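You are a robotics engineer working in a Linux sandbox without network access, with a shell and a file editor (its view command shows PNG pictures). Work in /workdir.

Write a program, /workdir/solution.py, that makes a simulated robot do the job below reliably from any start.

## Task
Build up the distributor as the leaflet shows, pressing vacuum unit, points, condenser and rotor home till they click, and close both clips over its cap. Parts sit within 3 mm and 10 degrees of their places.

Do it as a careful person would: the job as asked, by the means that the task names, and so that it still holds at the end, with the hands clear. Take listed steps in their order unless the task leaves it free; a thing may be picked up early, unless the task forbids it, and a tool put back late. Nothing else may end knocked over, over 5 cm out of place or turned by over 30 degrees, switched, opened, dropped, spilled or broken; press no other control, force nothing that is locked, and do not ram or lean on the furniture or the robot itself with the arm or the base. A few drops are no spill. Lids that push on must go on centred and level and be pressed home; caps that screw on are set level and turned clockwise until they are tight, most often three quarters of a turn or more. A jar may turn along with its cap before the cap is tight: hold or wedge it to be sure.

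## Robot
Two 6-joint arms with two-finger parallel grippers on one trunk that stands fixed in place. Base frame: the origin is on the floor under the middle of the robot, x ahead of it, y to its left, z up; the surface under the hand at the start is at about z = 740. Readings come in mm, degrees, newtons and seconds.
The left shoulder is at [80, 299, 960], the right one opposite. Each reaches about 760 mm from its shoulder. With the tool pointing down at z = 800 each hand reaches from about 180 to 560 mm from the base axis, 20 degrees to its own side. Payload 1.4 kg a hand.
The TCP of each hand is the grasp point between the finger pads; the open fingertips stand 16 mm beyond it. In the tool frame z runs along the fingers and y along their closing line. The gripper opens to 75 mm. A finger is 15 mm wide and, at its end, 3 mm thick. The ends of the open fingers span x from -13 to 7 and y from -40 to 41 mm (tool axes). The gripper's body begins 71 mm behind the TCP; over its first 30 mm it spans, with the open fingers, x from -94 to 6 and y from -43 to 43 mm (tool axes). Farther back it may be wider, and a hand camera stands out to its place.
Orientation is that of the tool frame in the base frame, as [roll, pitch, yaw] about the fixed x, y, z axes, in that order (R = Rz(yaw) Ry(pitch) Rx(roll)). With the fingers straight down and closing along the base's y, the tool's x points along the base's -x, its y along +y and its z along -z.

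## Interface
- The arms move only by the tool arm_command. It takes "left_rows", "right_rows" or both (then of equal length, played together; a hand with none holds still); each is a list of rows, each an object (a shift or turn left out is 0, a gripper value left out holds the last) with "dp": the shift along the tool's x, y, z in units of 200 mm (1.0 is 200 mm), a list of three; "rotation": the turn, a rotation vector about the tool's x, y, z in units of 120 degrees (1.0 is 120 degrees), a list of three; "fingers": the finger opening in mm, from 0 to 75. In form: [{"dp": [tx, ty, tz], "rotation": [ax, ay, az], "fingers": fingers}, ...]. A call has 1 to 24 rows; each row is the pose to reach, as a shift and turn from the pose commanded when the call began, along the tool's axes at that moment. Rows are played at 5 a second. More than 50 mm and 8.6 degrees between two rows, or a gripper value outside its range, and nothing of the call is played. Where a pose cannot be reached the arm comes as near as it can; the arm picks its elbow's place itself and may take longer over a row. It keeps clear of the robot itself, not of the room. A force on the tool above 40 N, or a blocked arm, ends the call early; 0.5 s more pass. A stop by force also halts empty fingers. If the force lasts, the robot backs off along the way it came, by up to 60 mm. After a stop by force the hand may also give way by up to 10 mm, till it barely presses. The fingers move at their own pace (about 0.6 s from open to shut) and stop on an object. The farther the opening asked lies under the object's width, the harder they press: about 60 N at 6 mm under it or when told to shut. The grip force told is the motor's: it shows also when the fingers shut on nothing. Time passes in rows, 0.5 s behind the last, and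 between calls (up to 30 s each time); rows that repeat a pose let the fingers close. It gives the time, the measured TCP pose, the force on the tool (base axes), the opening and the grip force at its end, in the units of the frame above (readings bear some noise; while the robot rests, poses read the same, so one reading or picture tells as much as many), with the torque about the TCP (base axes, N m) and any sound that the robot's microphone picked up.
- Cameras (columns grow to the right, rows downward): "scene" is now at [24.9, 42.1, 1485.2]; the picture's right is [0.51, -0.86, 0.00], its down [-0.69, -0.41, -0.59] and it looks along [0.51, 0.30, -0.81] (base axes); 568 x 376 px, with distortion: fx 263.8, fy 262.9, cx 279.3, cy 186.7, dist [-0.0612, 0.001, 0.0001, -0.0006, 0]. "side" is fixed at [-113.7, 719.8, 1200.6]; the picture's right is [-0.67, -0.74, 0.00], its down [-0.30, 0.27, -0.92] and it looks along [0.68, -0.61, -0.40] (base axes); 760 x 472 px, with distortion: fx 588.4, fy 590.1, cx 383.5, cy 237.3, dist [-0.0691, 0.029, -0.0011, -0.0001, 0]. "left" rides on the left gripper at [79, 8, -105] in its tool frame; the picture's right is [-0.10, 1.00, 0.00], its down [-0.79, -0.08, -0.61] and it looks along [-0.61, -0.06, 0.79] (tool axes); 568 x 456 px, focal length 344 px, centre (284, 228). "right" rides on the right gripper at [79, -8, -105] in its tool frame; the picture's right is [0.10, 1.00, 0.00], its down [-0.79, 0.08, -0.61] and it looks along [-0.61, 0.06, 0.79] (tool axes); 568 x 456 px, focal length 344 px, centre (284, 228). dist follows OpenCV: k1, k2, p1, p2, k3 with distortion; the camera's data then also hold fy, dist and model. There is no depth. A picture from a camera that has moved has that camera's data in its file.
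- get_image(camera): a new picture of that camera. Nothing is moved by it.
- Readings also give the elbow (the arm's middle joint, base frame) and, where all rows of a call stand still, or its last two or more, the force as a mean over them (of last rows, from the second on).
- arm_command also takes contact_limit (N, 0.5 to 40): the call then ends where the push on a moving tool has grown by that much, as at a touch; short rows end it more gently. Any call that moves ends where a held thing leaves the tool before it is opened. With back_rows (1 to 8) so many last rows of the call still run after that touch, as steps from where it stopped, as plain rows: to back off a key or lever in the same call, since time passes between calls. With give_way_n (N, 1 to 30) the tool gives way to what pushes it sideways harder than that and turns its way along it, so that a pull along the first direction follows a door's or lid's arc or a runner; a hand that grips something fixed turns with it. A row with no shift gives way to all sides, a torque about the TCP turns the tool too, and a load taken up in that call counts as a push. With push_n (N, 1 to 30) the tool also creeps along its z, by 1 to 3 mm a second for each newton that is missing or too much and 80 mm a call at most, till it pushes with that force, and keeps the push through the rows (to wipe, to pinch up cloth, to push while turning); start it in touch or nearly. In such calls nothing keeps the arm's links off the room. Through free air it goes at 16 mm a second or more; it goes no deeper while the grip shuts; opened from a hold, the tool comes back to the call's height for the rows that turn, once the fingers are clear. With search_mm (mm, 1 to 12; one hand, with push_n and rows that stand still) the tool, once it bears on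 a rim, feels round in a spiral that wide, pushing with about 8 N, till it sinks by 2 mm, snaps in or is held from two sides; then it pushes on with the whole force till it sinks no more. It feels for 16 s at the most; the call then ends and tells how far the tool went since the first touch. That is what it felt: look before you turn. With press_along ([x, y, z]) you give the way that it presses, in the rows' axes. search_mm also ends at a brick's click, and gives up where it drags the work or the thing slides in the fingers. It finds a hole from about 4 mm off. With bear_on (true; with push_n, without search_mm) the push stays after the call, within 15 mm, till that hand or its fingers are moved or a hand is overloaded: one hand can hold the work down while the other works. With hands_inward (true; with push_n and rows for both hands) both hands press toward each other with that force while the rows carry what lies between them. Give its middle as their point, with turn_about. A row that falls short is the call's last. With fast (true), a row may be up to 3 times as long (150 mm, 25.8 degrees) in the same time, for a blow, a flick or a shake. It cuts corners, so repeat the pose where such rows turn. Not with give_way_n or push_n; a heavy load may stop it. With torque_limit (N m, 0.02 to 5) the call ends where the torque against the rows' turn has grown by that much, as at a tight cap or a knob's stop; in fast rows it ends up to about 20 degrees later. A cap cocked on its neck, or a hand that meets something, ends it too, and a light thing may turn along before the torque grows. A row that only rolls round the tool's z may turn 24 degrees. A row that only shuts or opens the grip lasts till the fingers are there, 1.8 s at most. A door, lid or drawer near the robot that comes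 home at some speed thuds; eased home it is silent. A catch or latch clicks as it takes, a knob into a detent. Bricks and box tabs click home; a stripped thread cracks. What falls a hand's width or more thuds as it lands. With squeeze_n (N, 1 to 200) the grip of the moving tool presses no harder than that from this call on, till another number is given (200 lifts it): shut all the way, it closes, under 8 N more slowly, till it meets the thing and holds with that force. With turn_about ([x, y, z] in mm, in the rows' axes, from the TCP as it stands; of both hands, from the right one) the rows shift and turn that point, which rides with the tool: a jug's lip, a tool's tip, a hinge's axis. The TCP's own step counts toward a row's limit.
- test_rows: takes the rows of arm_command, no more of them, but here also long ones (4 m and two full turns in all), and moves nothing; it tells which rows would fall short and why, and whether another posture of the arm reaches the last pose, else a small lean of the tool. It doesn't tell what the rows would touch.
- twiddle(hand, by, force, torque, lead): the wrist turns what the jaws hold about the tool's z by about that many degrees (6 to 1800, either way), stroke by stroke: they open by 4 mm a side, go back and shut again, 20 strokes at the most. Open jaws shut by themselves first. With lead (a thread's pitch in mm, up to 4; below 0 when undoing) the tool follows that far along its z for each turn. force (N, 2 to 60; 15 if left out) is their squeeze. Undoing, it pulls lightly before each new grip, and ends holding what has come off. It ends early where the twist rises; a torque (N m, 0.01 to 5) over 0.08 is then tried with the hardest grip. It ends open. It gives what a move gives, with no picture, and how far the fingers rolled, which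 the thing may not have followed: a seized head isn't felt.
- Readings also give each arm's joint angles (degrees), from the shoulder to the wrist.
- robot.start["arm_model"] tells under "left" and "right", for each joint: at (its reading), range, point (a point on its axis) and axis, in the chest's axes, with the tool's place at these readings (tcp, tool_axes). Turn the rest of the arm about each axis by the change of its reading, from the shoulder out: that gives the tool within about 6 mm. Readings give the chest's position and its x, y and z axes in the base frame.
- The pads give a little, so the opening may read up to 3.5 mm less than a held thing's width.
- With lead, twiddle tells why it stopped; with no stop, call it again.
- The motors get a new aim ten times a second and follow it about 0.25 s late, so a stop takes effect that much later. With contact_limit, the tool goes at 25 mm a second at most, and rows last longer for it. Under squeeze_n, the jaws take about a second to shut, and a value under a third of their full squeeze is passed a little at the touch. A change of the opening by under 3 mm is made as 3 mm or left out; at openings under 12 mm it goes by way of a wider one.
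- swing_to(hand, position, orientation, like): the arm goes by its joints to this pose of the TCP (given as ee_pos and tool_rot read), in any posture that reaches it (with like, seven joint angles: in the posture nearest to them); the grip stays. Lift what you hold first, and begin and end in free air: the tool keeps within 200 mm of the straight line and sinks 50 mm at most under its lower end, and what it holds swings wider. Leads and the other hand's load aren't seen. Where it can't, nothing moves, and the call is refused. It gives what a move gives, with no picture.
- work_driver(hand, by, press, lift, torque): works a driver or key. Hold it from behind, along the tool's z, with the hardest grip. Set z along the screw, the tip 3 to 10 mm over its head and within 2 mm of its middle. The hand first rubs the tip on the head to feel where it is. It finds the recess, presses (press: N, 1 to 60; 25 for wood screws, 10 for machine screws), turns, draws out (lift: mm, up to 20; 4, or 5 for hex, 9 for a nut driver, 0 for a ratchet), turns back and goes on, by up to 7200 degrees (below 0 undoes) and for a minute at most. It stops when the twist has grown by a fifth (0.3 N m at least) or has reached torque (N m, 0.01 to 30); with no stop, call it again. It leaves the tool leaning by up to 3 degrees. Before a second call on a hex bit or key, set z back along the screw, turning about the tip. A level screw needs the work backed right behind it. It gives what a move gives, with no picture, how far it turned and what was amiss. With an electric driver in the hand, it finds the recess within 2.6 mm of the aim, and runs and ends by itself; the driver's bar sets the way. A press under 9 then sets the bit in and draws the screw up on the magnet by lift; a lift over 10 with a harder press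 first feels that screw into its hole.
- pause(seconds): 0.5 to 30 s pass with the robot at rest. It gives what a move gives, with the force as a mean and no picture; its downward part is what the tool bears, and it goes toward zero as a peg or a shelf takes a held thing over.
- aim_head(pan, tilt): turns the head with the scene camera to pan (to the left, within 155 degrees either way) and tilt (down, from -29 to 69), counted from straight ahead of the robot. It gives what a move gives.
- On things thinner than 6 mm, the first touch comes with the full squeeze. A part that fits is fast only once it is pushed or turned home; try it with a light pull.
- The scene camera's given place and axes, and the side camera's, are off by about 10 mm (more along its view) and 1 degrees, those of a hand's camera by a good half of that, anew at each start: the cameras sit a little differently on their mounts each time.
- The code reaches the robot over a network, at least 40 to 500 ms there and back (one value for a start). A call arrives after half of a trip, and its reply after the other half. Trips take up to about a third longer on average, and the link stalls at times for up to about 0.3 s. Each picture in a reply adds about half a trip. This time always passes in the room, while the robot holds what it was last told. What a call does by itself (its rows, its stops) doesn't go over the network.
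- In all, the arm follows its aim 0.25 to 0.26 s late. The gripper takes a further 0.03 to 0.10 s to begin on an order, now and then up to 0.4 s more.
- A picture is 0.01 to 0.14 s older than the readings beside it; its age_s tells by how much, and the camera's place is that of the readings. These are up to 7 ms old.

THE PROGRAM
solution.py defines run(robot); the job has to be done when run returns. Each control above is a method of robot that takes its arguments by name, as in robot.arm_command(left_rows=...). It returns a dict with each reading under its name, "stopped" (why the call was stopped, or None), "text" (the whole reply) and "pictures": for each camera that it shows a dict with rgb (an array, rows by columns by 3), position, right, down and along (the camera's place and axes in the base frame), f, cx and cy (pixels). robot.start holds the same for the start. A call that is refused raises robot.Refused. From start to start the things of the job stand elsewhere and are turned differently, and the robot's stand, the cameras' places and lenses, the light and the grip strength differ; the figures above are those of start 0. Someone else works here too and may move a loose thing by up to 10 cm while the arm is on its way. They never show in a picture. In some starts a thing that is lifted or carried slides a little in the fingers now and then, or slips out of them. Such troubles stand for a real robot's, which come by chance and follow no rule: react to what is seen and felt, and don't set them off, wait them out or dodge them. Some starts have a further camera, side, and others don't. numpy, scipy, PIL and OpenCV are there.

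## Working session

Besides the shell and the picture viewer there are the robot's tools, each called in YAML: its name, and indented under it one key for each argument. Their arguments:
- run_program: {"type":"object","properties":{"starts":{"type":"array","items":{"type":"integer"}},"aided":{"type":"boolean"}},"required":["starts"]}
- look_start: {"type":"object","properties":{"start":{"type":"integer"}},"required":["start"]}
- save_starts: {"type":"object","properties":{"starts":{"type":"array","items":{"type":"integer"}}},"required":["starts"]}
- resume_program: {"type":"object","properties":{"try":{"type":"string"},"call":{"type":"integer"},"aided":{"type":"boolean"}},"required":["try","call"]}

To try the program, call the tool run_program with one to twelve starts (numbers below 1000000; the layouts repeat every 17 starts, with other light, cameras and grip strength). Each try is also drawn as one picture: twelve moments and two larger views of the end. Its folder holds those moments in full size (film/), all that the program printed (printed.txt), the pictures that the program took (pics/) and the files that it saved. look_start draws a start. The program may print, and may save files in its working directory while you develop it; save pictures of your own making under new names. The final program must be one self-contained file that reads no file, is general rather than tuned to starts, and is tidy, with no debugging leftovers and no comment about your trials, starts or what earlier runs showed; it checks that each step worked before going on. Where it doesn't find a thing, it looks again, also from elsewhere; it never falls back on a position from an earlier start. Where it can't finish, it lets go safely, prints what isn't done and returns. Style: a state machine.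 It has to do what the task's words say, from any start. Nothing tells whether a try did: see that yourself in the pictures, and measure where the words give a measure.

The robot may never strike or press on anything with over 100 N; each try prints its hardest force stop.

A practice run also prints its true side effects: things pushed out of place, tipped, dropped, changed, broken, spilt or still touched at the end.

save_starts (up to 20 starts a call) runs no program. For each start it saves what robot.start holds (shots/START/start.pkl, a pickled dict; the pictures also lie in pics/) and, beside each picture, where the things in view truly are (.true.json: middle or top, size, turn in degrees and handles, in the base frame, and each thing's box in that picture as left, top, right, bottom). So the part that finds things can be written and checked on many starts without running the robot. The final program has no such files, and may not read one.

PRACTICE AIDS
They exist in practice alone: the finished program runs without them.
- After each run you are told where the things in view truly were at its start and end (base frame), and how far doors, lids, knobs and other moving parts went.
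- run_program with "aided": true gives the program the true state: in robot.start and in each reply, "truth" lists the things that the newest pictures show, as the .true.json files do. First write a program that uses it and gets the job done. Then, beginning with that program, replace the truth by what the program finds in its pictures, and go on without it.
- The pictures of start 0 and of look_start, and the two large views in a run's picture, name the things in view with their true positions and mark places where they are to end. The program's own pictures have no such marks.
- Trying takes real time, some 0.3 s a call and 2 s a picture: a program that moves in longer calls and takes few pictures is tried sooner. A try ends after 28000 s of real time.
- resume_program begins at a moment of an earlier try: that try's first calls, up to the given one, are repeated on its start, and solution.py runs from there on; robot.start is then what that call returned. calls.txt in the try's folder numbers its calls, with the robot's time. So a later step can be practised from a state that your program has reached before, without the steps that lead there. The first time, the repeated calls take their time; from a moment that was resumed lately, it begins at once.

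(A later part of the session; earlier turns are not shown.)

```bash
cd /workdir && wc -l src/*.py && cat src/h_job.py
```

```text
   199 src/a_geom.py
   164 src/b_models.py
   327 src/c_fit.py
   281 src/d_arm.py
   346 src/e_world.py
   458 src/f_plan.py
   184 src/g_crew.py
   578 src/h_job.py
    86 src/kin0.py
   147 src/z_dev.py
  2770 total
# ----------------------------------------------------------------------------------------------
# The job as a state machine: each state does one step, checks it and returns the next state
# ----------------------------------------------------------------------------------------------

PATIENCE = 24
PRESSES = [(8, 0, 0), (14, 0, 0), (19, 0, 0), (24, 0, 0), (24, 0, 3), (24, 0, -3), (29, 0, 0), (29, 2, 0), (29, -2, 0),
           (34, 0, 0), (34, 0, 4), (34, 0, -4)]
GRIP_SPREAD = np.array([0.9, 0.7, 0.9, 1.0, 0.7, 1.5])
FINGER_FACES = np.array([[1, 0, 0], [0, cos(12), sin(12)], [0, -cos(12), sin(12)], [-cos(42), 0, sin(42)]])
CLIP_ARC = [(62, 100), (42, 108)] + [(35 + angle / 18, angle) for angle in range(98, 0, -8)]
ASIDES = [0.8 * math.sqrt(max(k - 1, 0)) * np.array([cos(137 * k), sin(137 * k)]) for k in range(14)]


class Job(Crew):
    def __init__(self, robot):
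        super().__init__(robot)
        self.step, self.seated, self.open_clips = 0, [], [1, -1]
        self.part = self.move = self.way_out = self.last_place = self.oriented = None
        self.tries, self.clicks, self.shunned, self.unhemmed = 0, 0, [], []

    # ---- what is where

    @property
    def seat(self):
        return SEATS[self.step]

    @property
    def loose(self):
        return [thing for thing in self.world.things if thing.kind in GRASPS and thing not in self.seated]

    def others(self, *parts):
        return [thing for thing in self.world.things if thing not in parts]

    def base_frame(self, seat):
        """Where a seat's base is, or will be."""
        placed = [thing.frame for thing in [self.housing] + self.seated if thing.kind is seat.base]
        return placed[0] if placed else self.housing.frame @ [s for s in SEATS if s.kind is seat.base][-1].frames[0]

    def track_assembly(self, view):
        for thing in [self.housing] + [thing for thing in self.seated if thing.kind in (PLATE, SHAFT)]:
            self.world.track(view, thing)

    def free_spots(self, part):
        """Some places on the bare bench where a part could be laid down."""
        radius = part.kind.mesh.radius
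        places = carry(self.housing.frame, [(x, y, 0) for x in range(-170, 60, 25) for y in range(-380, 381, 25)
                                            if math.hypot(x, y) > 140 + radius])
        places = np.array([place for place in places if place[0] > 270
                           and points_gap(self.others(part), place[None] + 15 * UP, 200) > radius + 35])
        handy = [(360, 0), (400, 150), (400, -150), (400, 300), (400, -300), part.middle[:2]]
        return np.unique([places[np.linalg.norm(places[:, :2] - near, axis=1).argmin()] for near in handy], axis=0)

    # ---- planning

    def planner(self, part, others):
        seat = next(seat for seat in SEATS[self.step:] if seat.kind is part.kind)
        shunned = [(arm, tool) for kind, arm, tool in self.shunned if kind is part.kind]
        return Planner(self.arms, others, part, seat, self.base_frame(seat), shunned, np.interp(self.tries, (4, 10), (2, 0.2)))

    def best_move(self, parts, leave_out=()):
        """The best move that brings one of these parts to its seat or nearer to it."""
        moves = []
        for part in parts:
            planner = self.planner(part, self.others(part, *leave_out))
            moves.append(planner.plan(self.free_spots(part)))
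        return min(filter(None, moves), key=lambda move: move.cost + 4 * (not move.final), default=None)

    def rescue(self):
        """The move that takes a later part from where the assembly would come to hem it in."""
        for part in self.loose:
            turn = next(index for index, seat in enumerate(SEATS) if seat.kind is part.kind)
            if turn > self.step and part not in self.unhemmed:
                ahead = SEATS[self.step:turn]
                then = [thing for thing in self.others(part) if thing.kind not in [seat.kind for seat in ahead]]
                then += [Thing(seat.kind, self.base_frame(seat) @ seat.frames[0]) for seat in ahead]
                later = min(self.planner(part, then).picks().values(), default=math.inf)
                if later < 3.5:
                    self.unhemmed.append(part)
                    continue
                planner = self.planner(part, self.others(part))
                picks = planner.picks()
                if not picks and not self.unblock([part]):
                    return planner.shove()
                if min(picks.values(), default=math.inf) < later - 1.5:
                    return planner.relay(picks, self.free_spots(part))
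        return None

    def unblock(self, parts):
        """The move of a loose part that is in the way of these."""
        def nearness(thing):
            return min(norm(thing.middle - other.middle) for other in parts + [self.housing]) - thing.kind.mesh.radius

        near = sorted((thing for thing in self.loose if thing not in parts), key=nearness)
        count = next((count for count in range(1, len(near) + 1) if self.best_move(parts, near[:count])), 0)
        for blocker in reversed(near[:count]):
            planner = self.planner(blocker, self.others(blocker))
            move = planner.relay(planner.picks(), self.free_spots(blocker))
            if move:
                return move
        return None

    # ---- states: finding and choosing

    def start(self):
        self.survey()
        return self.choose

    def choose(self):
        """Plans the next move."""
        self.tries += 1
        if self.tries > PATIENCE:
            return self.give_up
        if self.step == len(SEATS):
            return self.close_clip if self.open_clips else self.review
        due = [part for part in self.loose if part.kind is self.seat.kind]
        if not due:
            return self.seek
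        if self.seat.kind is CAP and due[0] is not self.oriented:
            return self.orient
        self.move = (self.rescue() or self.best_move(due) or self.unblock(due)
                     or self.planner(due[0], self.others(due[0])).shove())
        if self.move is None:
            self.last_place = due[0].middle
            self.world.things.remove(due[0])
            raise Setback(f"no way was found to seat the {self.seat.kind.name}")
        self.part = self.move.part
        return self.approach

    def seek(self):
        """Searches the bench for the part that is due, first round where it was last."""
        kind, region = self.seat.kind, self.bench(240 + 12 * self.tries)
        near = 0 if self.last_place is None else np.linalg.norm((GRID - self.last_place)[..., :2], axis=2)
        for view in self.sweep(region * (1 + 30 * np.exp(-(near / 110) ** 2)), 14):
            self.study(view, [kind], region, anyhow=True)
            if any(part.kind is kind for part in self.loose):
                return self.choose
        self.tries += 6
        raise Setback(f"the {kind.name} was not found")

    def orient(self):
        """Looks at the cap from the side, as only its lugs tell how it is turned."""
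        cap = self.world.find(CAP)[0]
        for distance in (260, 300, 260, 340):
            view = self.look_at(cap.middle, distance)
            if view:
                self.last_place, cap = cap.middle, self.world.find_again(view, cap)
                if cap is None:
                    raise Setback("the cap is no longer where it was")
                self.oriented = self.world.orient(view, cap)
                if self.oriented:
                    return self.choose
        self.oriented = cap
        return self.choose

    # ---- states: taking a part

    def grasp_pose(self, height):
        return withdrawn(self.part.frame @ self.move.grasp.tool, height)

    def approach(self):
        """Hovers over the part and makes sure that it still lies as planned."""
        arm, old = self.move.arm, self.part
        self.travel(arm, raised(arm, self.grasp_pose(24), HOVER - 24), self.move.grasp.opening)
        view, planned = self.look(arm), carry(old.frame, old.kind.mesh.points)
        if norm(old.middle - self.housing.middle) < 170:
            self.track_assembly(view)
        self.last_place, self.part = old.middle, self.world.find_again(view, old)
        if self.part is None:
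            raise Setback(f"the {old.kind.name} is no longer where it was")
        moved = np.linalg.norm(carry(self.part.frame, old.kind.mesh.points) - planned, axis=1).max()
        if moved > 7 or min(joint_room(arm.joints_for(self.grasp_pose(height))) for height in (0, 18)) < 1:
            return self.choose
        return self.shove if self.move.shoved else self.grip

    def shove(self):
        """Shoves a part that the fingers cannot get round to a better place."""
        arm, part, goal = self.move.arm, self.part, self.move.goal
        self.way_out = self.grasp_pose(25)
        arm.glide(self.grasp_pose(12), 4)
        arm.settle(self.grasp_pose(0), 1.5)
        arm.glide(goal @ self.move.grasp.tool, 2, free=False)
        self.world.things.remove(part)
        self.leave(goal, resting_doubt(part.kind, goal, 10, 20))
        return self.choose

    def grip(self):
        """Goes down round the part, closes the fingers and lifts it, unless it is in its seat already."""
        arm, part = self.move.arm, self.part
        self.way_out = self.grasp_pose(25)
        arm.glide(self.grasp_pose(18), 4)
        view = self.look(arm)
        if not (self.world.track(view, part) or self.world.hides(view, part)):
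            raise Setback(f"the {part.kind.name} is not between the fingers")
        arm.glide(self.grasp_pose(5), 2.5)
        arm.settle(self.grasp_pose(0), 0.9)
        if arm.miss(self.grasp_pose(0)) > 6:
            raise Setback(f"the fingers do not get round the {part.kind.name}")
        lying = inv(arm.tool) @ part.frame
        self.close_on(lying, self.world.doubt(view, part))
        self.world.things.remove(part)
        if not (self.move.final and self.docked):
            sunk = part.kind is SHAFT and part.frame[2, 2] > 0.95
            arm.glide(shift(0, 0, 48 if sunk else 12) @ arm.tool, 2.5, free=False)
            self.rise(arm, 30)
        self.way_out = None
        turned = [arm.load.frame @ pose(rz(turn)) for turn in (-15, 15) if part.kind in TURN_IN_GRIP]
        if not self.world.track_load(self.look(arm), lying, *turned):
            raise Setback(f"the {part.kind.name} is not seen in the fingers")
        return self.convey

    def close_on(self, lying, doubt):
        """Shuts the fingers on the part, which lies at this frame in the tool's axes and is squared by them."""
        arm, grasp, kind = self.move.arm, self.move.grasp, self.part.kind
        arm.set_fingers(0)
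        if not grasp.width - 3.5 < arm.opening < grasp.width + (2.8 if grasp.firm else 4):
            raise Setback(f"the fingers did not close on the {kind.name} as they should")
        middle, across = carry(lying, grasp.middle), lying[:3, :3] @ grasp.square[:3, 1]
        squaring = rotmat(unit(np.cross(across, (0, 1, 0))) * angle_between(across, (0, 1, 0)))
        held = pose(squaring, middle * [1, 0, 1]) @ shift(*-middle) @ lying
        arm.load = Thing(kind, held, doubt + doubt_about(held, middle * [1, 0, 1], GRIP_SPREAD))
        if kind in TURN_IN_GRIP:
            arm.load.doubt += doubt_about(np.eye(4), grasp.middle, [0, 0, 0, 0, 0, 6])

    def sight(self):
        """Measures the load and what it is to go into."""
        view = self.look(self.move.arm)
        if not self.world.track_load(view):
            raise Setback(f"the {self.part.kind.name} is not seen in the fingers")
        self.track_assembly(view)

    def convey(self):
        """Plans again with the grasp as it turned out."""
        arm, planned = self.move.arm, self.move
        slid = norm(carry(arm.load.frame - inv(planned.grasp.tool), planned.grasp.middle))
        grasp = Grasp(inv(arm.load.frame), planned.grasp.middle, planned.grasp.width, planned.grasp.play,
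                      firm=planned.grasp.firm and slid < 7)
        if planned.final and self.docked:
            planned.grasp = grasp
            return self.line_up
        planner, held = self.planner(self.part, self.world.things), {(arm, grasp): 0}
        move = planner.seatings(held, least_room=-0.8).get((arm, grasp)) if planned.final else None
        self.move = (move or planner.relay(held, self.free_spots(self.part))
                     or Move(0, self.part, arm, grasp, self.part.frame))
        return self.line_up if self.move.final else self.set_down

    def set_down(self):
        """Lays the part on the bench."""
        arm, kind, goal = self.move.arm, self.part.kind, self.move.goal
        self.travel(arm, raised(arm, goal @ inv(arm.load.frame), 25))
        self.world.track_load(self.look(arm))
        arm.glide(shift(0, 0, 4) @ goal @ inv(arm.load.frame), 3)
        arm.glide(shift(0, 0, -1) @ goal @ inv(arm.load.frame), free=False)
        arm.set_fingers(self.move.grasp.opening)
        self.leave(kind.lying_near(goal), resting_doubt(kind, goal, 6, 10))
        return self.choose

    def leave(self, frame, doubt):
        """Notes where the part was left and draws the fingers back from it."""
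        arm = self.move.arm
        self.part, arm.load, self.way_out = Thing(self.part.kind, frame, doubt), None, None
        self.world.things.append(self.part)
        arm.glide(shift(0, 0, 18) @ arm.tool if self.move.final else withdrawn(arm.tool, 22), 3, free=False)

    # ---- states: seating a part

    @property
    def way(self):
        return self.base_frame(self.seat)[:3, :3] @ self.seat.way

    def place_near(self, frame):
        """Of the places that the seat allows, the one nearest to a frame."""
        return min((self.base_frame(self.seat) @ place for place in self.seat.frames),
                   key=lambda place: norm(step_between(place, frame)))

    @property
    def goal(self):
        return self.place_near(self.move.goal)

    def across(self, amounts):
        """A vector at right angles to the way in."""
        first = unit(np.cross(self.way, (0, 1, 0) if self.seat.way[2] else UP))
        return amounts[0] * first + amounts[1] * np.cross(self.way, first)

    def seat_pose(self, out, aside=(0, 0), twist=0):
        """The tool's pose with the part so far out of its seat, aside, and twisted about the way in."""
        part = self.goal @ pose(rotmat(self.seat.way * twist))
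        return shift(*(self.across(aside) - self.way * out)) @ part @ inv(self.move.arm.load.frame)

    def offset(self, aside=(0, 0)):
        """How far the load is out of its seat, and how far off the line that leads there."""
        arm = self.move.arm
        miss = ((arm.tool - self.seat_pose(0, aside)) @ arm.load.frame)[:3, 3]
        return -miss @ self.way, norm(np.cross(miss, self.way))

    @property
    def docked(self):
        """Whether the load is in the mouth of its seat."""
        out, off = self.offset()
        return -4 < out < self.seat.mouth + 2.5 and off < 4

    def line_up(self):
        """Brings the part before the mouth of its seat."""
        arm, seat, self.clicks = self.move.arm, self.seat, self.link.clicks
        if not self.docked:
            gap = next((gap for gap in (24, 20, 16)
                        if joint_room(arm.joints_for(self.seat_pose(seat.mouth + gap))) > 1), 12)
            self.travel(arm, arm.reach(self.seat_pose(seat.mouth + gap)))
            self.sight()
        self.way_out = self.seat_pose(seat.mouth + 12)
        arm.glide(self.seat_pose(seat.mouth + 8), 3)
        self.sight()
        return self.insert

    def ease(self):
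        """Takes the strain off the arm where the load is."""
        arm = self.move.arm
        joints = arm.joints_for(self.seat_pose(self.offset()[0] + 0.5) @ inv(arm.tweak))
        arm.bear([(arm.joints if joint_room(joints) < 0 else joints, np.zeros(3))], self.goal[:3, 3])

    def wiggle(self, out, force, twist, aside=(0, 0)):
        """Presses the load lightly and twists it to and fro."""
        arm = self.move.arm
        path = [arm.joints_for(self.seat_pose(out, aside, twist * sin(angle)) @ inv(arm.tweak))
                for angle in range(0, 361, 24)]
        path = [joints for joints in path if joint_room(joints) >= 0] or [arm.joints]
        arm.follow(path, arm.strain(force * self.way, self.goal[:3, 3]), free=False)

    def creep_up(self, aside):
        """Comes close to the mouth in short steps that correct the load's place across the way."""
        arm, mouth = self.move.arm, self.seat.mouth
        for gap in (4.5, 2.5, 2, 1.5, 1.5):
            arm.glide(self.seat_pose(mouth + gap, aside), 1)
            out, off = self.offset(aside)
            if gap < 3 and off < 0.5 or out < mouth + 0.5 and off < 1:
                break

    def insert(self):
        """Slides the part in, and tries again, more and more aside, while it stays on the rim."""
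        arm, seat = self.move.arm, self.seat
        for count, aside in enumerate(ASIDES):
            self.creep_up(aside)
            arm.glide(self.seat_pose(seat.inside - 2, aside), 0.9, free=False)
            self.wiggle(seat.inside - 2, 2 * (not seat.let_go), 10 if seat.turned_in else 3, aside)
            self.sight()
            if self.offset()[0] < np.interp(count, (1, 6), (seat.inside, seat.mouth - 1)):
                arm.glide(self.seat_pose(seat.let_go), 2, free=False)
                return self.press if seat.clicks else self.bed_in
            self.ease()
            arm.glide(self.seat_pose(seat.mouth + 8), 2.5)
        raise Setback(f"the {seat.kind.name} does not go in")

    def bed_in(self):
        """Works a part that does not click down into its seat and sets its turn right."""
        arm = self.move.arm
        if not self.seat.let_go:
            self.wiggle(0, 4, 3)
            self.sight()
            if abs(step_between(self.goal, arm.tool @ arm.load.frame)[5]) > 2:
                with contextlib.suppress(Setback):
                    arm.glide(self.seat_pose(0), 1, free=False)
        return self.release

    @property
    def clicked(self):
        return self.link.clicks > self.clicks

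    def press_till_click(self, arm, tool, way, point):
        """Presses in short strokes, harder and harder and rocking a little, unless the hand slips off."""
        for force, *rock in PRESSES:
            if self.clicked or arm.miss(tool) > 15:
                break
            with contextlib.suppress(Setback):
                level, push = arm.reach(tool), force * way
                rocked = arm.reach(pose(rotmat(tool[:3, :2] @ rock), point) @ shift(*-point) @ tool)
                arm.bear([(level, push), (rocked, push), (level, push), (level, 3 * way)], point)
        return self.clicked

    def press(self):
        """Presses the part home."""
        self.wiggle(0, 4, 3)
        home = self.press_till_click(self.move.arm, self.seat_pose(0), self.way, self.goal[:3, 3])
        return self.release if home else self.shift_grip

    def shift_grip(self):
        """Lets the part right itself in its seat and takes it again, farther from the rim."""
        arm, grasp = self.move.arm, self.move.grasp
        self.tries += 2
        if grasp.shifted:
            raise Setback(f"the {self.part.kind.name} does not click")
        grasp.shifted = True
        self.ease()
        arm.set_fingers(grasp.opening)
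        if self.clicked:
            return self.release
        arm.glide(shift(*(-3 * self.way)) @ arm.tool)
        resting = near_place(self.part.kind, shift(*(-1.5 * self.way)) @ self.goal, [0.6, 0.6, 0.6, 1, 1, 1])
        self.close_on(inv(arm.tool) @ resting.frame, resting.doubt)
        self.sight()
        return self.press

    def release(self):
        """Takes the strain off the arm and lets go of the part in its seat."""
        arm = self.move.arm
        self.ease()
        arm.set_fingers(self.move.grasp.opening)
        self.leave(self.goal, doubt_about(self.goal, self.goal[:3, 3], ASKEW_SPREAD))
        self.rise(arm, 35)
        return self.check

    def sits(self):
        return self.seat.holds(self.part, self.place_near(self.part.frame))

    def inspect(self):
        """Looks at the part that was let go, from elsewhere too, till it is seen to sit right."""
        view = self.look(self.move.arm)
        for distance in (160, 200, 240, None):
            if view:
                self.track_assembly(view)
                self.part = self.world.track_seated(view, self.part, self.goal)
            if distance is None or self.part in self.world.marks and self.sits():
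                break
            view = self.look_at(self.part.middle, distance + 2 * self.part.kind.mesh.radius)
        if self.part not in self.world.marks:
            self.last_place = self.part.middle
            self.world.things.remove(self.part)
            raise Setback(f"the {self.part.kind.name} is not seen in its seat")

    def check(self):
        """Makes sure that the part has clicked, or else that it is seen to sit in its place."""
        kind = self.part.kind
        if not (self.seat.clicks and self.clicked):
            self.inspect()
            if self.seat.clicks or not self.sits():
                raise Setback(f"the {kind.name} does not sit right")
        self.tries, self.shunned = 0, []
        if self.step + 1 < len(SEATS) and SEATS[self.step + 1].turned_in:
            self.step += 1
            if not self.sits():
                return self.choose
        turn = step_between(self.place_near(self.part.frame), self.part.frame)[5]
        self.world.things.remove(self.part)
        self.seated.append(near_place(kind, self.base_frame(self.seat) @ self.seat.frames[0] @ pose(rz(turn)), SNUG_SPREAD))
        self.world.things.append(self.seated[-1])
        self.step += 1
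        return self.choose

    # ---- states: the clips and the end

    def clip_way(self, side, rot):
        """Tool poses that bring the shut fingertips under a clip's tab and lift it up to the cap."""
        hinge = clip_frame(self.housing.frame, side, 0)
        return [pose(hinge[:3, :3] @ rot, carry(hinge, (0, radius * sin(angle), radius * cos(angle))))
                @ shift(*-FINGERTIP) for radius, angle in CLIP_ARC]

    def plan_clip(self, side):
        """The arm that closes a clip best, and the tool's turn in the axes of the clip's hinge."""
        options, inward = [], -side * self.housing.frame[:3, 1]
        for swing, lean, roll in itertools.product(range(-75, 76, 15), (55, 45, 35, 25), range(0, 360, 15)):
            rot = rz(swing) @ rx(-lean) @ rz(roll) @ DOWN
            ramp = (FINGER_FACES @ rot[2]).max()
            way = self.clip_way(side, rot) if ramp > sin(21) else []
            for arm in self.arms:
                path = [arm.joints_for(tool) for tool in way[::2] + way[-1:]]
                if path and min(map(joint_room, path)) > 4:
                    strain = arm.strain(25 * inward, carry(way[-1], FINGERTIP), path[-1])
                    cost = 10 * max(0, 0.65 - ramp) + abs(swing) / 40 + np.abs(strain).max() / 10
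                    options.append((cost + max(0, 2 - joint_room(path[-1] + strain)) / 4, arm, rot, path))
        best = None
        for cost, arm, rot, path in sorted(options, key=lambda option: option[0]):
            if best is None or cost < best[0]:
                away = min(arm_gap(self.others(*self.seated, self.housing, *self.world.find(CLIP)), arm, joints, 0)
                           for joints in path)
                close = min(things_gap(self.seated, shift(*(-12 * inward)) @ arm.tool_at(joints), 0) for joints in path)
                cost += max(0, 15 - away) / 3 + max(0, 15 - close) / 2
                if away > 4 and close > 10 and (best is None or cost < best[0]):
                    best = cost, arm, rot
        if best is None:
            raise Setback("a clip is out of reach")
        return best[1:]

    def close_clip(self):
        """Lifts a clip with the fingertips and presses it over the cap till it clicks."""
        side, self.move, self.clicks = self.open_clips[0], None, self.link.clicks
        arm, rot = self.plan_clip(side)
        self.travel(arm, arm.reach(self.clip_way(side, rot)[0]), 0)
        self.track_assembly(self.look(arm))
        way, inward = self.clip_way(side, rot), -side * self.housing.frame[:3, 1]
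        self.way_out = shift(*(-50 * inward)) @ way[-1]
        arm.glide(way[1], 3)
        arm.follow([arm.reach(tool) for tool in way[2:]], free=False)
        arm.glide(shift(*(-10 * inward)) @ way[-1], 2.5, free=False)
        arm.settle(shift(*(-5 * inward)) @ way[-1], 1.2)
        arm.glide(way[-1], 1, free=False)
        if not self.press_till_click(arm, way[-1], inward, carry(way[-1], FINGERTIP)):
            raise Setback("a clip does not click")
        self.open_clips.pop(0)
        self.clips[side].frame = clip_frame(self.housing.frame, side, 0)
        self.back_out(arm)
        return self.choose

    def review(self):
        """Looks the work over till the cap is seen in its seat and each clip against it."""
        def worth(arm, joints):
            return -abs(carry(inv(self.housing.frame), arm.tool_at(joints)[:3, 3])[1] - 80 * sum(unseen)) / 40

        place, unseen, sprung, cap_sits = self.seated[-1].prior, {1, -1}, set(), False
        for distance in (250, 280) * 3:
            view = self.look_at(place[:3, 3], distance, worth=worth) if unseen or not cap_sits else None
            if view:
                self.world.track(view, self.housing)
                self.seated[-1] = cap = self.world.track_seated(view, self.seated[-1], place)
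                cap_sits = cap_sits or cap in self.world.marks and SEATS[-1].holds(cap, place)
                angles = {side: self.clip_angle(view, side) for side in unseen}
                unseen -= {side for side, angle in angles.items() if angle in (0, 15)}
                sprung |= {side for side, angle in angles.items() if angle}
        self.open_clips = list(sprung & unseen)
        if not cap_sits:
            self.step -= 1
            return self.give_up
        return self.choose if self.open_clips else self.finish

    def finish(self):
        self.park()
        print("The distributor is built up and both clips are closed.")

    # ---- states: after a setback

    def after(self, setback):
        print(f"Setback: {setback}")
        self.tries += 1
        return self.recover if self.tries < PATIENCE + 6 else self.give_up

    def back_out(self, arm):
        way_out, self.way_out = self.way_out, None
        if way_out is not None:
            arm.glide(way_out, 3, free=False)

    def recover(self):
        """Backs out of where the arm was stopped, and has what it still holds laid down."""
        arm, move = self.working, self.move
        if self.floor:
            return self.start
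        if move and arm is move.arm:
            self.shunned.append((move.part.kind, arm, move.grasp.tool))
            if arm.load:
                arm.set_fingers(0)
            if arm.load and arm.opening < move.grasp.width - 5:
                self.last_place, arm.load = carry(arm.tool, arm.load.middle), None
            if arm.load is None:
                arm.set_fingers(move.grasp.opening)
            elif move.final and (self.seat.turned_in or self.docked and self.clicked):
                return self.release
        if arm:
            self.back_out(arm)
        if arm and arm.load:
            move.final = False
            return self.convey
        return self.choose

    def give_up(self):
        """Lets go, clears the hands and tells what is left to do."""
        left = [seat.kind.name for seat in SEATS[self.step:] if not seat.turned_in or seat is self.seat]
        print("Not done:", ", ".join(left + ["clip"] * len(self.open_clips)))
        with contextlib.suppress(Setback):
            if self.working and self.working.load:
                self.working.load = None
                self.working.set_fingers(self.move.grasp.opening)
            self.park()


def run(robot):
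    job = Job(robot)
    state = job.start
    while state:
        try:
            state = state()
        except Setback as setback:
            state = job.after(setback)
```

```bash
cd /workdir && cat src/d_arm.py src/g_crew.py
```

```text
# ----------------------------------------------------------------------------------------------
# The arms: kinematics, and moves that allow for soft joints with friction
# ----------------------------------------------------------------------------------------------

JOINT_LOW = np.array([-148, -88, 22, -88, 2, -118.0])
JOINT_HIGH = np.array([173, 118, 175, 88, 178, 118.0])
STIFFNESS = np.array([80, 80, 80, 10, 10, 10]) * DEG
FRICTION = np.array([0.32, 0.7, 0.32, 0.27, 0.35, 0.3])
BACKLASH = 0.1
FOREARM, FOREARM_ANGLE = math.hypot(245, 60), heading((245, 60))

# An arm's errors: the shift of its foot, its joints' zeros, their sag per metre of lever, and the
# step from the wrist's nominal tool to the fingers.
ERRORS_MEAN = np.array([0] * 9 + [0, 1.5, 0.3, 4.5, 4.5, 0] + [-1.9, 0, -1.8, 0, 0, 0])
ERRORS_SPREAD = np.array([9, 9, 6] + [1.5, 1.5, 1.5, 2.5, 2, 2] + [0.01, 0.8, 0.8, 2.5, 3, 0.01]
                         + [1, 1, 1.5, 0.2, 0.2, 0.2])


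class Setback(Exception):
    """A step did not go as planned."""


def link_frames(side, joints):
    """The frames of the six joints and of the tool."""
    frames = [pose(rz(-side * joints[0]), (60, 300 * side, 960))]
    for link in ((ry(joints[1]), (20, 0, 0)), (ry(joints[2] - 90), (0, 0, 264)), (ry(joints[3] - 90), (245, 0, 60)),
                 (rx(side * (joints[4] - 90)), (0, 0, -74)), (rz(side * joints[5]),), (DOWN, (-44, 0, -166.3))):
        frames.append(frames[-1] @ pose(*link))
    return np.array(frames)


def joint_axes(side, frames):
    return frames[range(6), :3, [2, 1, 1, 1, 0, 2]] * np.array([-side, 1, 1, 1, side, side])[:, None]


def joint_slopes(side, frames, frame):
    """The step that a frame on the hand takes, in its own axes, per degree of each joint."""
    axes = joint_axes(side, frames)
    shifts = np.cross(axes, frame[:3, 3] - frames[:6, :3, 3]) * DEG
    return np.hstack([shifts @ frame[:3, :3], axes @ frame[:3, :3]]).T


def levers(side, joints):
    """The lever of the hand's weight about each joint, in metres."""
    frames = link_frames(side, joints)
    reach, axes = carry(frames[6], (-34, 0, -100)) - frames[:6, :3, 3], joint_axes(side, frames)
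    return (reach[:, 0] * axes[:, 1] - reach[:, 1] * axes[:, 0]) / 1000


def nominal_joints(side, tool):
    """The joint angles for a tool pose, or None where it is out of reach."""
    wrist = carry(tool, (-44, 0, -166.3)) - (60, 300 * side, 960)
    turn = rz(-heading(wrist)) @ tool[:3, :3] @ DOWN
    pitch, roll = heading((turn[2, 2], turn[0, 2])), -math.asin(min(max(turn[1, 2], -1), 1)) / DEG
    out, up = math.hypot(*wrist[:2]) - 20 + 74 * sin(pitch), wrist[2] + 74 * cos(pitch)
    straight = (out ** 2 + up ** 2 - 264 ** 2 - FOREARM ** 2) / (2 * 264 * FOREARM)
    if abs(straight) > 1:
        return None
    bend = math.acos(straight) / DEG
    shoulder = heading((up, out)) - heading((264 + FOREARM * straight, FOREARM * sin(bend)))
    elbow = bend + FOREARM_ANGLE
    return np.array([-side * heading(wrist), shoulder, elbow, wrap(pitch - shoulder - elbow + 180),
                     90 + side * roll, side * heading((turn[1, 1], turn[1, 0]))])


def joint_room(joints):
    """How many degrees the joint nearest to its limit has left."""
    return -1.0 if joints is None else float(np.minimum(joints - JOINT_LOW, JOINT_HIGH - joints).min())


def nominal_mount(side):
    along = unit([-0.6092, -0.0597 * side, 0.7907])
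    down = unit(np.cross(along, [-0.0975 * side, 0.9952, 0]))
    return pose(np.array([np.cross(down, along), down, along]).T, (79.3, 7.7 * side, -104.8))


class Link:
    """The line to the robot: keeps the newest readings and counts the clicks heard, less the pops."""

    def __init__(self, robot):
        self.robot, self.readings, self.clicks = robot, robot.start, 0

    def call(self, control, **arguments):
        try:
            self.readings = getattr(self.robot, control)(**arguments)
        except self.robot.Refused as refusal:
            raise Setback(f"{control} was refused: {refusal}") from None
        return self.listen(self.readings)

    def listen(self, reply):
        heard = str(reply.get("heard"))
        self.clicks += heard.count("snap") + heard.count("click") - heard.count("pop")
        return reply

    def picture(self, camera):
        return Picture(self.listen(self.robot.get_image(camera=camera))["pictures"][camera])


class Arm:
    """One arm. Joint angles are those that it reads; poses are the true ones, as far as known."""

    def __init__(self, link, name):
        self.link, self.name, self.side = link, name, 1 if name == "left" else -1
        self.foot = np.array([60, 300 * self.side, TABLE])
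        self.errors = ERRORS_MEAN.copy()
        self.mount = nominal_mount(self.side)
        self.lead, self.drift, self.slack = np.array([FRICTION, -FRICTION]), np.zeros(6), np.zeros(6)
        self.aim, self.aim_known = self.joints, False
        self.load, self.tweak, self.barred = None, np.eye(4), []

    def reading(self, key):
        return self.link.readings[f"{self.name}_{key}"]

    @property
    def joints(self):
        turn = Rotation.from_euler("xyz", self.reading("tool_rot"), degrees=True).as_matrix()
        joints = np.delete(self.reading("joint angles"), 2)
        frames = link_frames(self.side, joints)
        slopes = joint_slopes(self.side, frames, frames[6])
        miss = step_between(frames[6], pose(turn, self.reading("ee_pos")))
        trust = slopes.T * [0.2, 0.2, 0.2, 1, 1, 1]
        return joints + np.linalg.solve(trust @ slopes + np.eye(6), trust @ miss) + self.slack

    @property
    def opening(self):
        return self.reading("opening")

    @property
    def tool(self):
        return self.tool_at(self.joints) @ self.tweak

    def true_frames(self, joints):
        frames = link_frames(self.side, joints + self.errors[3:9] + self.errors[9:15] * levers(self.side, joints))
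        frames[:, :3, 3] += self.errors[:3]
        frames[6] = frames[6] @ step_pose(self.errors[15:])
        return frames

    def tool_at(self, joints):
        return self.true_frames(joints)[6]

    def camera_slopes(self, joints):
        """The camera's pose, and the step that it takes for each of the arm's errors."""
        frames = self.true_frames(joints)
        camera = frames[6] @ self.mount
        slopes = joint_slopes(self.side, frames, camera)
        return camera, np.hstack([np.vstack([camera[:3, :3].T, np.zeros((3, 3))]), slopes,
                                  slopes * levers(self.side, joints), adjoint(inv(self.mount))])

    def joints_for(self, tool):
        """The joint angles that truly put the tool there, or None."""
        bare = shift(*-self.errors[:3]) @ tool @ inv(step_pose(self.errors[15:]))
        joints = nominal_joints(self.side, bare)
        if joints is None:
            return None
        joints -= self.errors[3:9]
        return joints - self.errors[9:15] * levers(self.side, joints)

    def reach(self, tool):
        joints = self.joints_for(tool @ inv(self.tweak))
        if joint_room(joints) < 0:
            raise Setback(f"the {self.name} arm cannot reach a pose")
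        return joints

    def strain(self, force, point, joints=None):
        """How far the joints must be aimed beyond their places to press with a force at a point."""
        slopes = joint_slopes(self.side, self.true_frames(self.joints if joints is None else joints), pose(at=point))
        return slopes[:3].T @ force / (1000 * DEG * STIFFNESS)

    def burden(self):
        """The strain that carries the load."""
        if self.load is None:
            return np.zeros(6)
        return self.strain(self.load.kind.weight * UP, carry(self.tool, self.load.middle))

    def play(self, aims, fingers=None, **options):
        """Aims the joints at these angles in turn, five a second."""
        steps, last, self.drift = [], self.aim, np.zeros(6)
        for aim in aims:
            aim = np.clip(aim, JOINT_LOW - [0, 0, 4, 0, 0, 0], JOINT_HIGH)
            way = step_between(link_frames(self.side, last)[6], link_frames(self.side, aim)[6])
            count = math.ceil(max(norm(way[:3]) / 44, norm(way[3:]) / 8, 0.5))
            steps += list(np.linspace(last, aim, count + 1)[1:])
            last = aim
        self.take_up_slack(steps)
        for first in range(0, len(steps), 24):
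            start = link_frames(self.side, self.aim)[6]
            ways = [step_between(start, link_frames(self.side, aim)[6]) for aim in steps[first:first + 24]]
            rows = [{"dp": (way[:3] / 200).tolist(), "rotation": (way[3:] / 120).tolist()} for way in ways]
            if fingers is not None:
                rows[0]["fingers"] = float(fingers)
            reply = self.link.call("arm_command", **{f"{self.name}_rows": rows}, **options)
            self.aim = steps[first + len(rows) - 1]
            if reply["stopped"] or "out of reach" in reply["text"]:
                self.aim, self.aim_known = self.joints, False
                self.barred += [self.aim] * ("would meet" in reply["text"])
                raise Setback(f"the {self.name} arm was stopped: {reply['stopped'] or 'out of reach'}")

    def take_up_slack(self, aims):
        """Follows the backlash of the first joint, the one that no weight holds to one side."""
        link, drag = self.joints[0], FRICTION[0] - BACKLASH
        motor = link - self.slack[0]
        for aim in aims:
            motor = np.clip(motor, aim[0] - drag, aim[0] + drag)
            link = np.clip(link, motor - BACKLASH, motor + BACKLASH)
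        self.slack[0] = link - motor

    def swing(self, joints):
        """Goes to these joint angles through free air, which also makes the aim known."""
        tool = link_frames(self.side, joints)[6]
        angles = Rotation.from_matrix(tool[:3, :3]).as_euler("xyz", degrees=True)
        self.take_up_slack([joints])
        reply = self.link.call("swing_to", hand=self.name, position=tool[:3, 3].tolist(),
                               orientation=angles.tolist(), like=np.insert(joints, 2, 0).tolist())
        self.aim_known = not reply["stopped"]
        self.aim = joints if self.aim_known else self.joints

    def set_fingers(self, opening, **options):
        self.play([self.aim] * 4, fingers=min(max(opening, 0), 75), **options)

    def line(self, goal, pace):
        """Joint angles along a straight line to a tool pose, at so many millimetres a row."""
        start = self.tool
        way = step_between(start, goal)
        count = math.ceil(max(norm(way[:3]), 3 * norm(way[3:]), 0.01) / pace)
        return [self.reach(blend(start, goal, k / count)) for k in range(1, count + 1)]

    def follow(self, path, load=0, free=True):
        """Goes along joint angles, aiming each joint ahead by as much as friction holds it back."""
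        start, strain = self.joints, self.burden() + load
        lag = self.aim - start - self.burden()
        leads = np.where(self.drift == [[1], [-1]], lag, self.lead)
        lead, ways, place, aims = np.clip(lag, leads[1], leads[0]), np.zeros(6), start, []
        for index, joints in enumerate(path):
            ahead = path[min(index + 3, len(path) - 1)] - place
            ways = np.where(np.abs(ahead) > 0.06, np.sign(ahead), ways)
            lead = np.select([ways > 0, ways < 0], leads, lead)
            if not aims:
                rows = math.ceil(np.abs(start + lead + strain - self.aim).max() / 0.4)
                aims += list(np.linspace(self.aim, start + lead + strain, min(rows, 6) + 1)[1:])
            aims.append(joints + lead + strain)
            place = joints
        self.play(aims)
        if free:
            lag = self.aim - self.joints - strain
            self.drift = ways * (ways * (self.joints - start) > 0.1) * (np.abs(lag) < FRICTION + 1)
            self.lead += 0.2 * (self.drift == [[1], [-1]]) * (lag - self.lead)

    def bear(self, stages, point):
        """Eases the aim from stage to stage, each of them joint angles and a force to press with at a point."""
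        aims = [self.aim]
        for joints, force in stages:
            strain = self.strain(force, point)
            aim = joints + strain + np.clip(2 * strain, self.lead[1], self.lead[0]) + self.burden()
            aims += list(np.linspace(aims[-1], aim, min(math.ceil(np.abs(aim - aims[-1]).max() / 0.8), 6) + 2)[1:])
        self.play(aims[1:])

    def go(self, corners):
        """Goes briskly from one set of joint angles to the next, and slows down toward the last."""
        path, self.drift = [self.joints], np.zeros(6)
        for corner in corners:
            way = step_between(self.tool_at(path[-1]), self.tool_at(corner))
            count = math.ceil(max(norm(way[:3]) / 28, norm(way[3:]) / 6.5, np.abs(corner - path[-1]).max() / 6) - 0.02)
            path += list(np.linspace(path[-1], corner, count + 1)[1:])
        if len(path) > 1:
            self.follow(path[1:-1] + [path[-2] + share * (path[-1] - path[-2]) for share in (0.6, 0.85, 1)], free=False)

    def glide(self, goal, pace=1.5, free=True):
        """Goes straight to a pose. Free means that nothing ought to touch the hand on its way."""
        self.follow(self.line(goal, pace), free=free)
        if free and self.miss(goal) > 15:
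            raise Setback(f"the {self.name} hand is held up")

    def miss(self, goal):
        return norm(carry(self.tool - goal, (0, 0, 10)))

    def settle(self, goal, tolerance):
        """Glides to a pose, and again while the readings show the fingertips too far from it."""
        for _ in range(4):
            self.glide(goal)
            if self.miss(goal) < tolerance:
                break
# ----------------------------------------------------------------------------------------------
# Moving about and looking
# ----------------------------------------------------------------------------------------------

LOOSE = [CAP, PLATE, SHAFT, VACUUM, ROTOR, BLOCK, POINTS, WEIGHT, WEIGHT, CONDENSER]


def clip_frame(housing, side, angle):
    return housing @ pose(rz(90 - 90 * side)) @ pose(rx(-angle), CLIP_PIVOT)


class Crew:
    """The two arms, of which one works while the other is parked, and what they know of the bench."""

    def __init__(self, robot):
        self.link = Link(robot)
        self.arms = [Arm(self.link, name) for name in ("left", "right")]
        self.world = World(self.arms)
        self.floor, self.working, self.visited, self.clips = 130, None, [], {}

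    @property
    def housing(self):
        return self.world.find(HOUSING)[0]

    @staticmethod
    def parking(arm):
        return nominal_joints(arm.side, pose(DOWN, (200, 420 * arm.side, 980)))

    def park(self):
        if self.working:
            self.travel(self.working, self.parking(self.working))
            # A stop of either arm moves the aims of both, so that of a parked arm cannot be trusted.
            self.working.aim_known, self.working = False, None

    def travel(self, arm, goal, opening=None):
        """Takes an arm to joint angles on a route clear of everything known."""
        if self.working is not arm:
            self.park()
        self.working = arm
        paths = (route(self.world.things, arm, goal, self.floor, care) for care in (1, 0.6, 0.3, 0.1))
        path = goal is not None and next(filter(None, paths), None)
        if not path:
            raise Setback(f"the {arm.name} arm finds no route")
        arm.tweak = np.eye(4)
        if not arm.aim_known:
            arm.go(path[:1])
            with contextlib.suppress(Setback):
                arm.swing(path[0])
        arm.go(path)
        if opening is not None and abs(arm.opening - opening) > 2:
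            arm.set_fingers(opening)

    @staticmethod
    def rise(arm, height):
        joints = raised(arm, arm.tool, height)
        if joints is not None:
            arm.go([joints])

    def look(self, arm):
        for old in self.world.views if not self.floor else []:
            old.picture = old.cover = None
        view = View(arm, self.link.picture(arm.name))
        if arm.load is None and len(self.world.mounts[arm]) < 5:
            self.world.measure_mount(view)
        return view

    def look_at(self, point, distance, arms=None, worth=None):
        """Looks at a point from a good place that has not been used for it before."""
        options = []
        for arm in arms or self.arms:
            for cost, joints in viewpoints(self.world.things, arm, point, distance, self.floor):
                repeats = sum(other is arm and np.abs(joints - seen).max() < 12 for other, seen in self.visited[-12:])
                cost += 2 * repeats + 0.5 * (arm is not self.working) + norm(point - arm.foot) / 200
                options.append((cost - (worth(arm, joints) if worth else 0), arm, joints))
        for _, arm, joints in sorted(options, key=lambda option: option[0])[:6]:
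            if arm is not self.working or route(self.world.things, arm, joints, self.floor):
                self.visited.append((arm, joints))
                self.travel(arm, joints)
                return self.look(arm)
        return None

    def sweep(self, interest, limit):
        """Yields views of the bench that go where the interest is greatest and use it up."""
        interest = interest.astype(np.float32)
        for _ in range(limit):
            smooth = cv2.GaussianBlur(interest, (0, 0), 40 / GRID_PACE)
            point = GRID[np.unravel_index(smooth.argmax(), smooth.shape)]
            interest *= 1 - 0.6 * (np.linalg.norm(GRID - point, axis=2) < 70)
            view = self.look_at(point, 350) or self.look_at(point, 430)
            if view:
                yield view
                interest *= 1 - 0.8 * self.shown(view)

    def shown(self, view):
        """The part of the grid that a view shows well."""
        self.world.cover(view)
        return cv2.erode(view.shows(GRID)[1].astype(np.uint8), np.ones((13, 13), np.uint8))

    def bench(self, depth=250):
        """The part of the grid that belongs to the job: round the housing and not under the leaflet."""
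        x, y, _ = np.moveaxis(carry(inv(self.housing.frame), GRID), -1, 0)
        behind, beside, _ = np.moveaxis(carry(inv(self.world.find(LEAFLET)[0].frame), GRID), -1, 0)
        return (np.abs(x) < depth) & (np.abs(y) < 470) & ((behind < 0) | (np.abs(beside) > 210))

    def spot(self, view, kinds, region, anyhow=False):
        """Adds the things of these kinds that a view shows in a region to the map."""
        for kind in kinds:
            self.world.cover(view)
            rests = kind.rests if anyhow or kind is SHAFT else kind.rests[:2 if kind is POINTS else 1]
            fits = [self.world.identify(view, kind, point, rests) for point in self.world.spots(view, kind, region)]
            fits = [fit for fit in fits if fit and fit.convincing]
            if fits:
                self.world.add(view, kind, max(fits, key=lambda fit: fit.score))

    def missing(self, kinds):
        return [kind for index, kind in enumerate(kinds) if kinds[:index].count(kind) >= len(self.world.find(kind))]

    def find_housing(self):
        ahead = (GRID[..., 0] > 320) & (np.linalg.norm(GRID[..., :2], axis=2) < 680)
        for view in self.sweep(ahead * np.exp(-(GRID[..., 1] / 400) ** 2) * (GRID[..., 0] < 560), 16):
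            self.spot(view, [HOUSING], ahead)
            if self.world.find(HOUSING):
                return view
        raise Setback("the housing was not found")

    def calibrate(self, arm):
        """Looks at the housing from the places that tell most about an arm's errors."""
        def worth(_, joints):
            slopes = self.world.slopes_to(arm, joints, self.housing) / VIEW_NOISE[:, None]
            return 0.5 * np.linalg.slogdet(np.eye(6) + slopes @ self.world.covariance @ slopes.T)[1]

        views = []
        for _ in range(7):
            view = (self.look_at(self.housing.middle, 250, [arm], worth)
                    or self.look_at(self.housing.middle, 400, [arm], worth))
            if view and self.world.track(view, self.housing):
                views.append(view)
            if view is None or len(views) == 4:
                break
        return views

    def survey(self):
        """Finds the housing, learns the arms' errors by it, and finds the leaflet and the parts."""
        self.world, self.working = World(self.arms), None
        for arm in sorted(self.arms, key=lambda arm: -arm.side * arm.tool[1, 3]):
            arm.swing(self.parking(arm))
            arm.aim_known = False
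        views = [self.find_housing()]
        self.world.things.append(Thing(LEAFLET, self.housing.frame @ shift(110, 0, 0)))
        for arm in sorted(self.arms, key=lambda arm: arm is not self.working):
            views += self.calibrate(arm)
        self.housing.anchor(np.eye(6) * 0.02 ** 2)
        self.clips = {side: Thing(CLIP, clip_frame(self.housing.frame, side, CLIP_OPEN), np.diag(CLIP_SPREAD ** 2))
                      for side in (1, -1)}
        self.world.things += self.clips.values()
        self.world.place_leaflet(views)
        interest = self.bench().astype(float)
        for view in views:
            self.spot(view, self.missing(LOOSE), self.bench())
            interest *= 1 - 0.8 * self.shown(view)
        for count, view in enumerate(self.sweep(interest, 20)):
            views.append(view)
            self.study(view, self.missing(LOOSE), self.bench(), anyhow=count > 9)
            if not self.missing(LOOSE):
                break
        self.world.place_leaflet(views)
        self.floor = 0

    def study(self, view, kinds, region, anyhow):
        """Measures the large things that a view shows and looks for those that are missing."""
        for kind in (HOUSING, CAP, PLATE):
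            for thing in self.world.find(kind):
                self.world.track(view, thing)
        self.spot(view, kinds, region, anyhow)

    def clip_angle(self, view, side):
        """The angle at which a view shows a clip, or None where it is not made out."""
        clip, fits = self.clips[side], {}
        for angle in range(CLIP_OPEN, -1, -15):
            clip.frame = clip_frame(self.housing.frame, side, angle)
            fits[angle] = self.world.measure(view, clip)
        angle = max(filter(fits.get, fits), key=lambda angle: fits[angle].score, default=None)
        clip.frame = clip_frame(self.housing.frame, side, angle or 0)
        return angle
```

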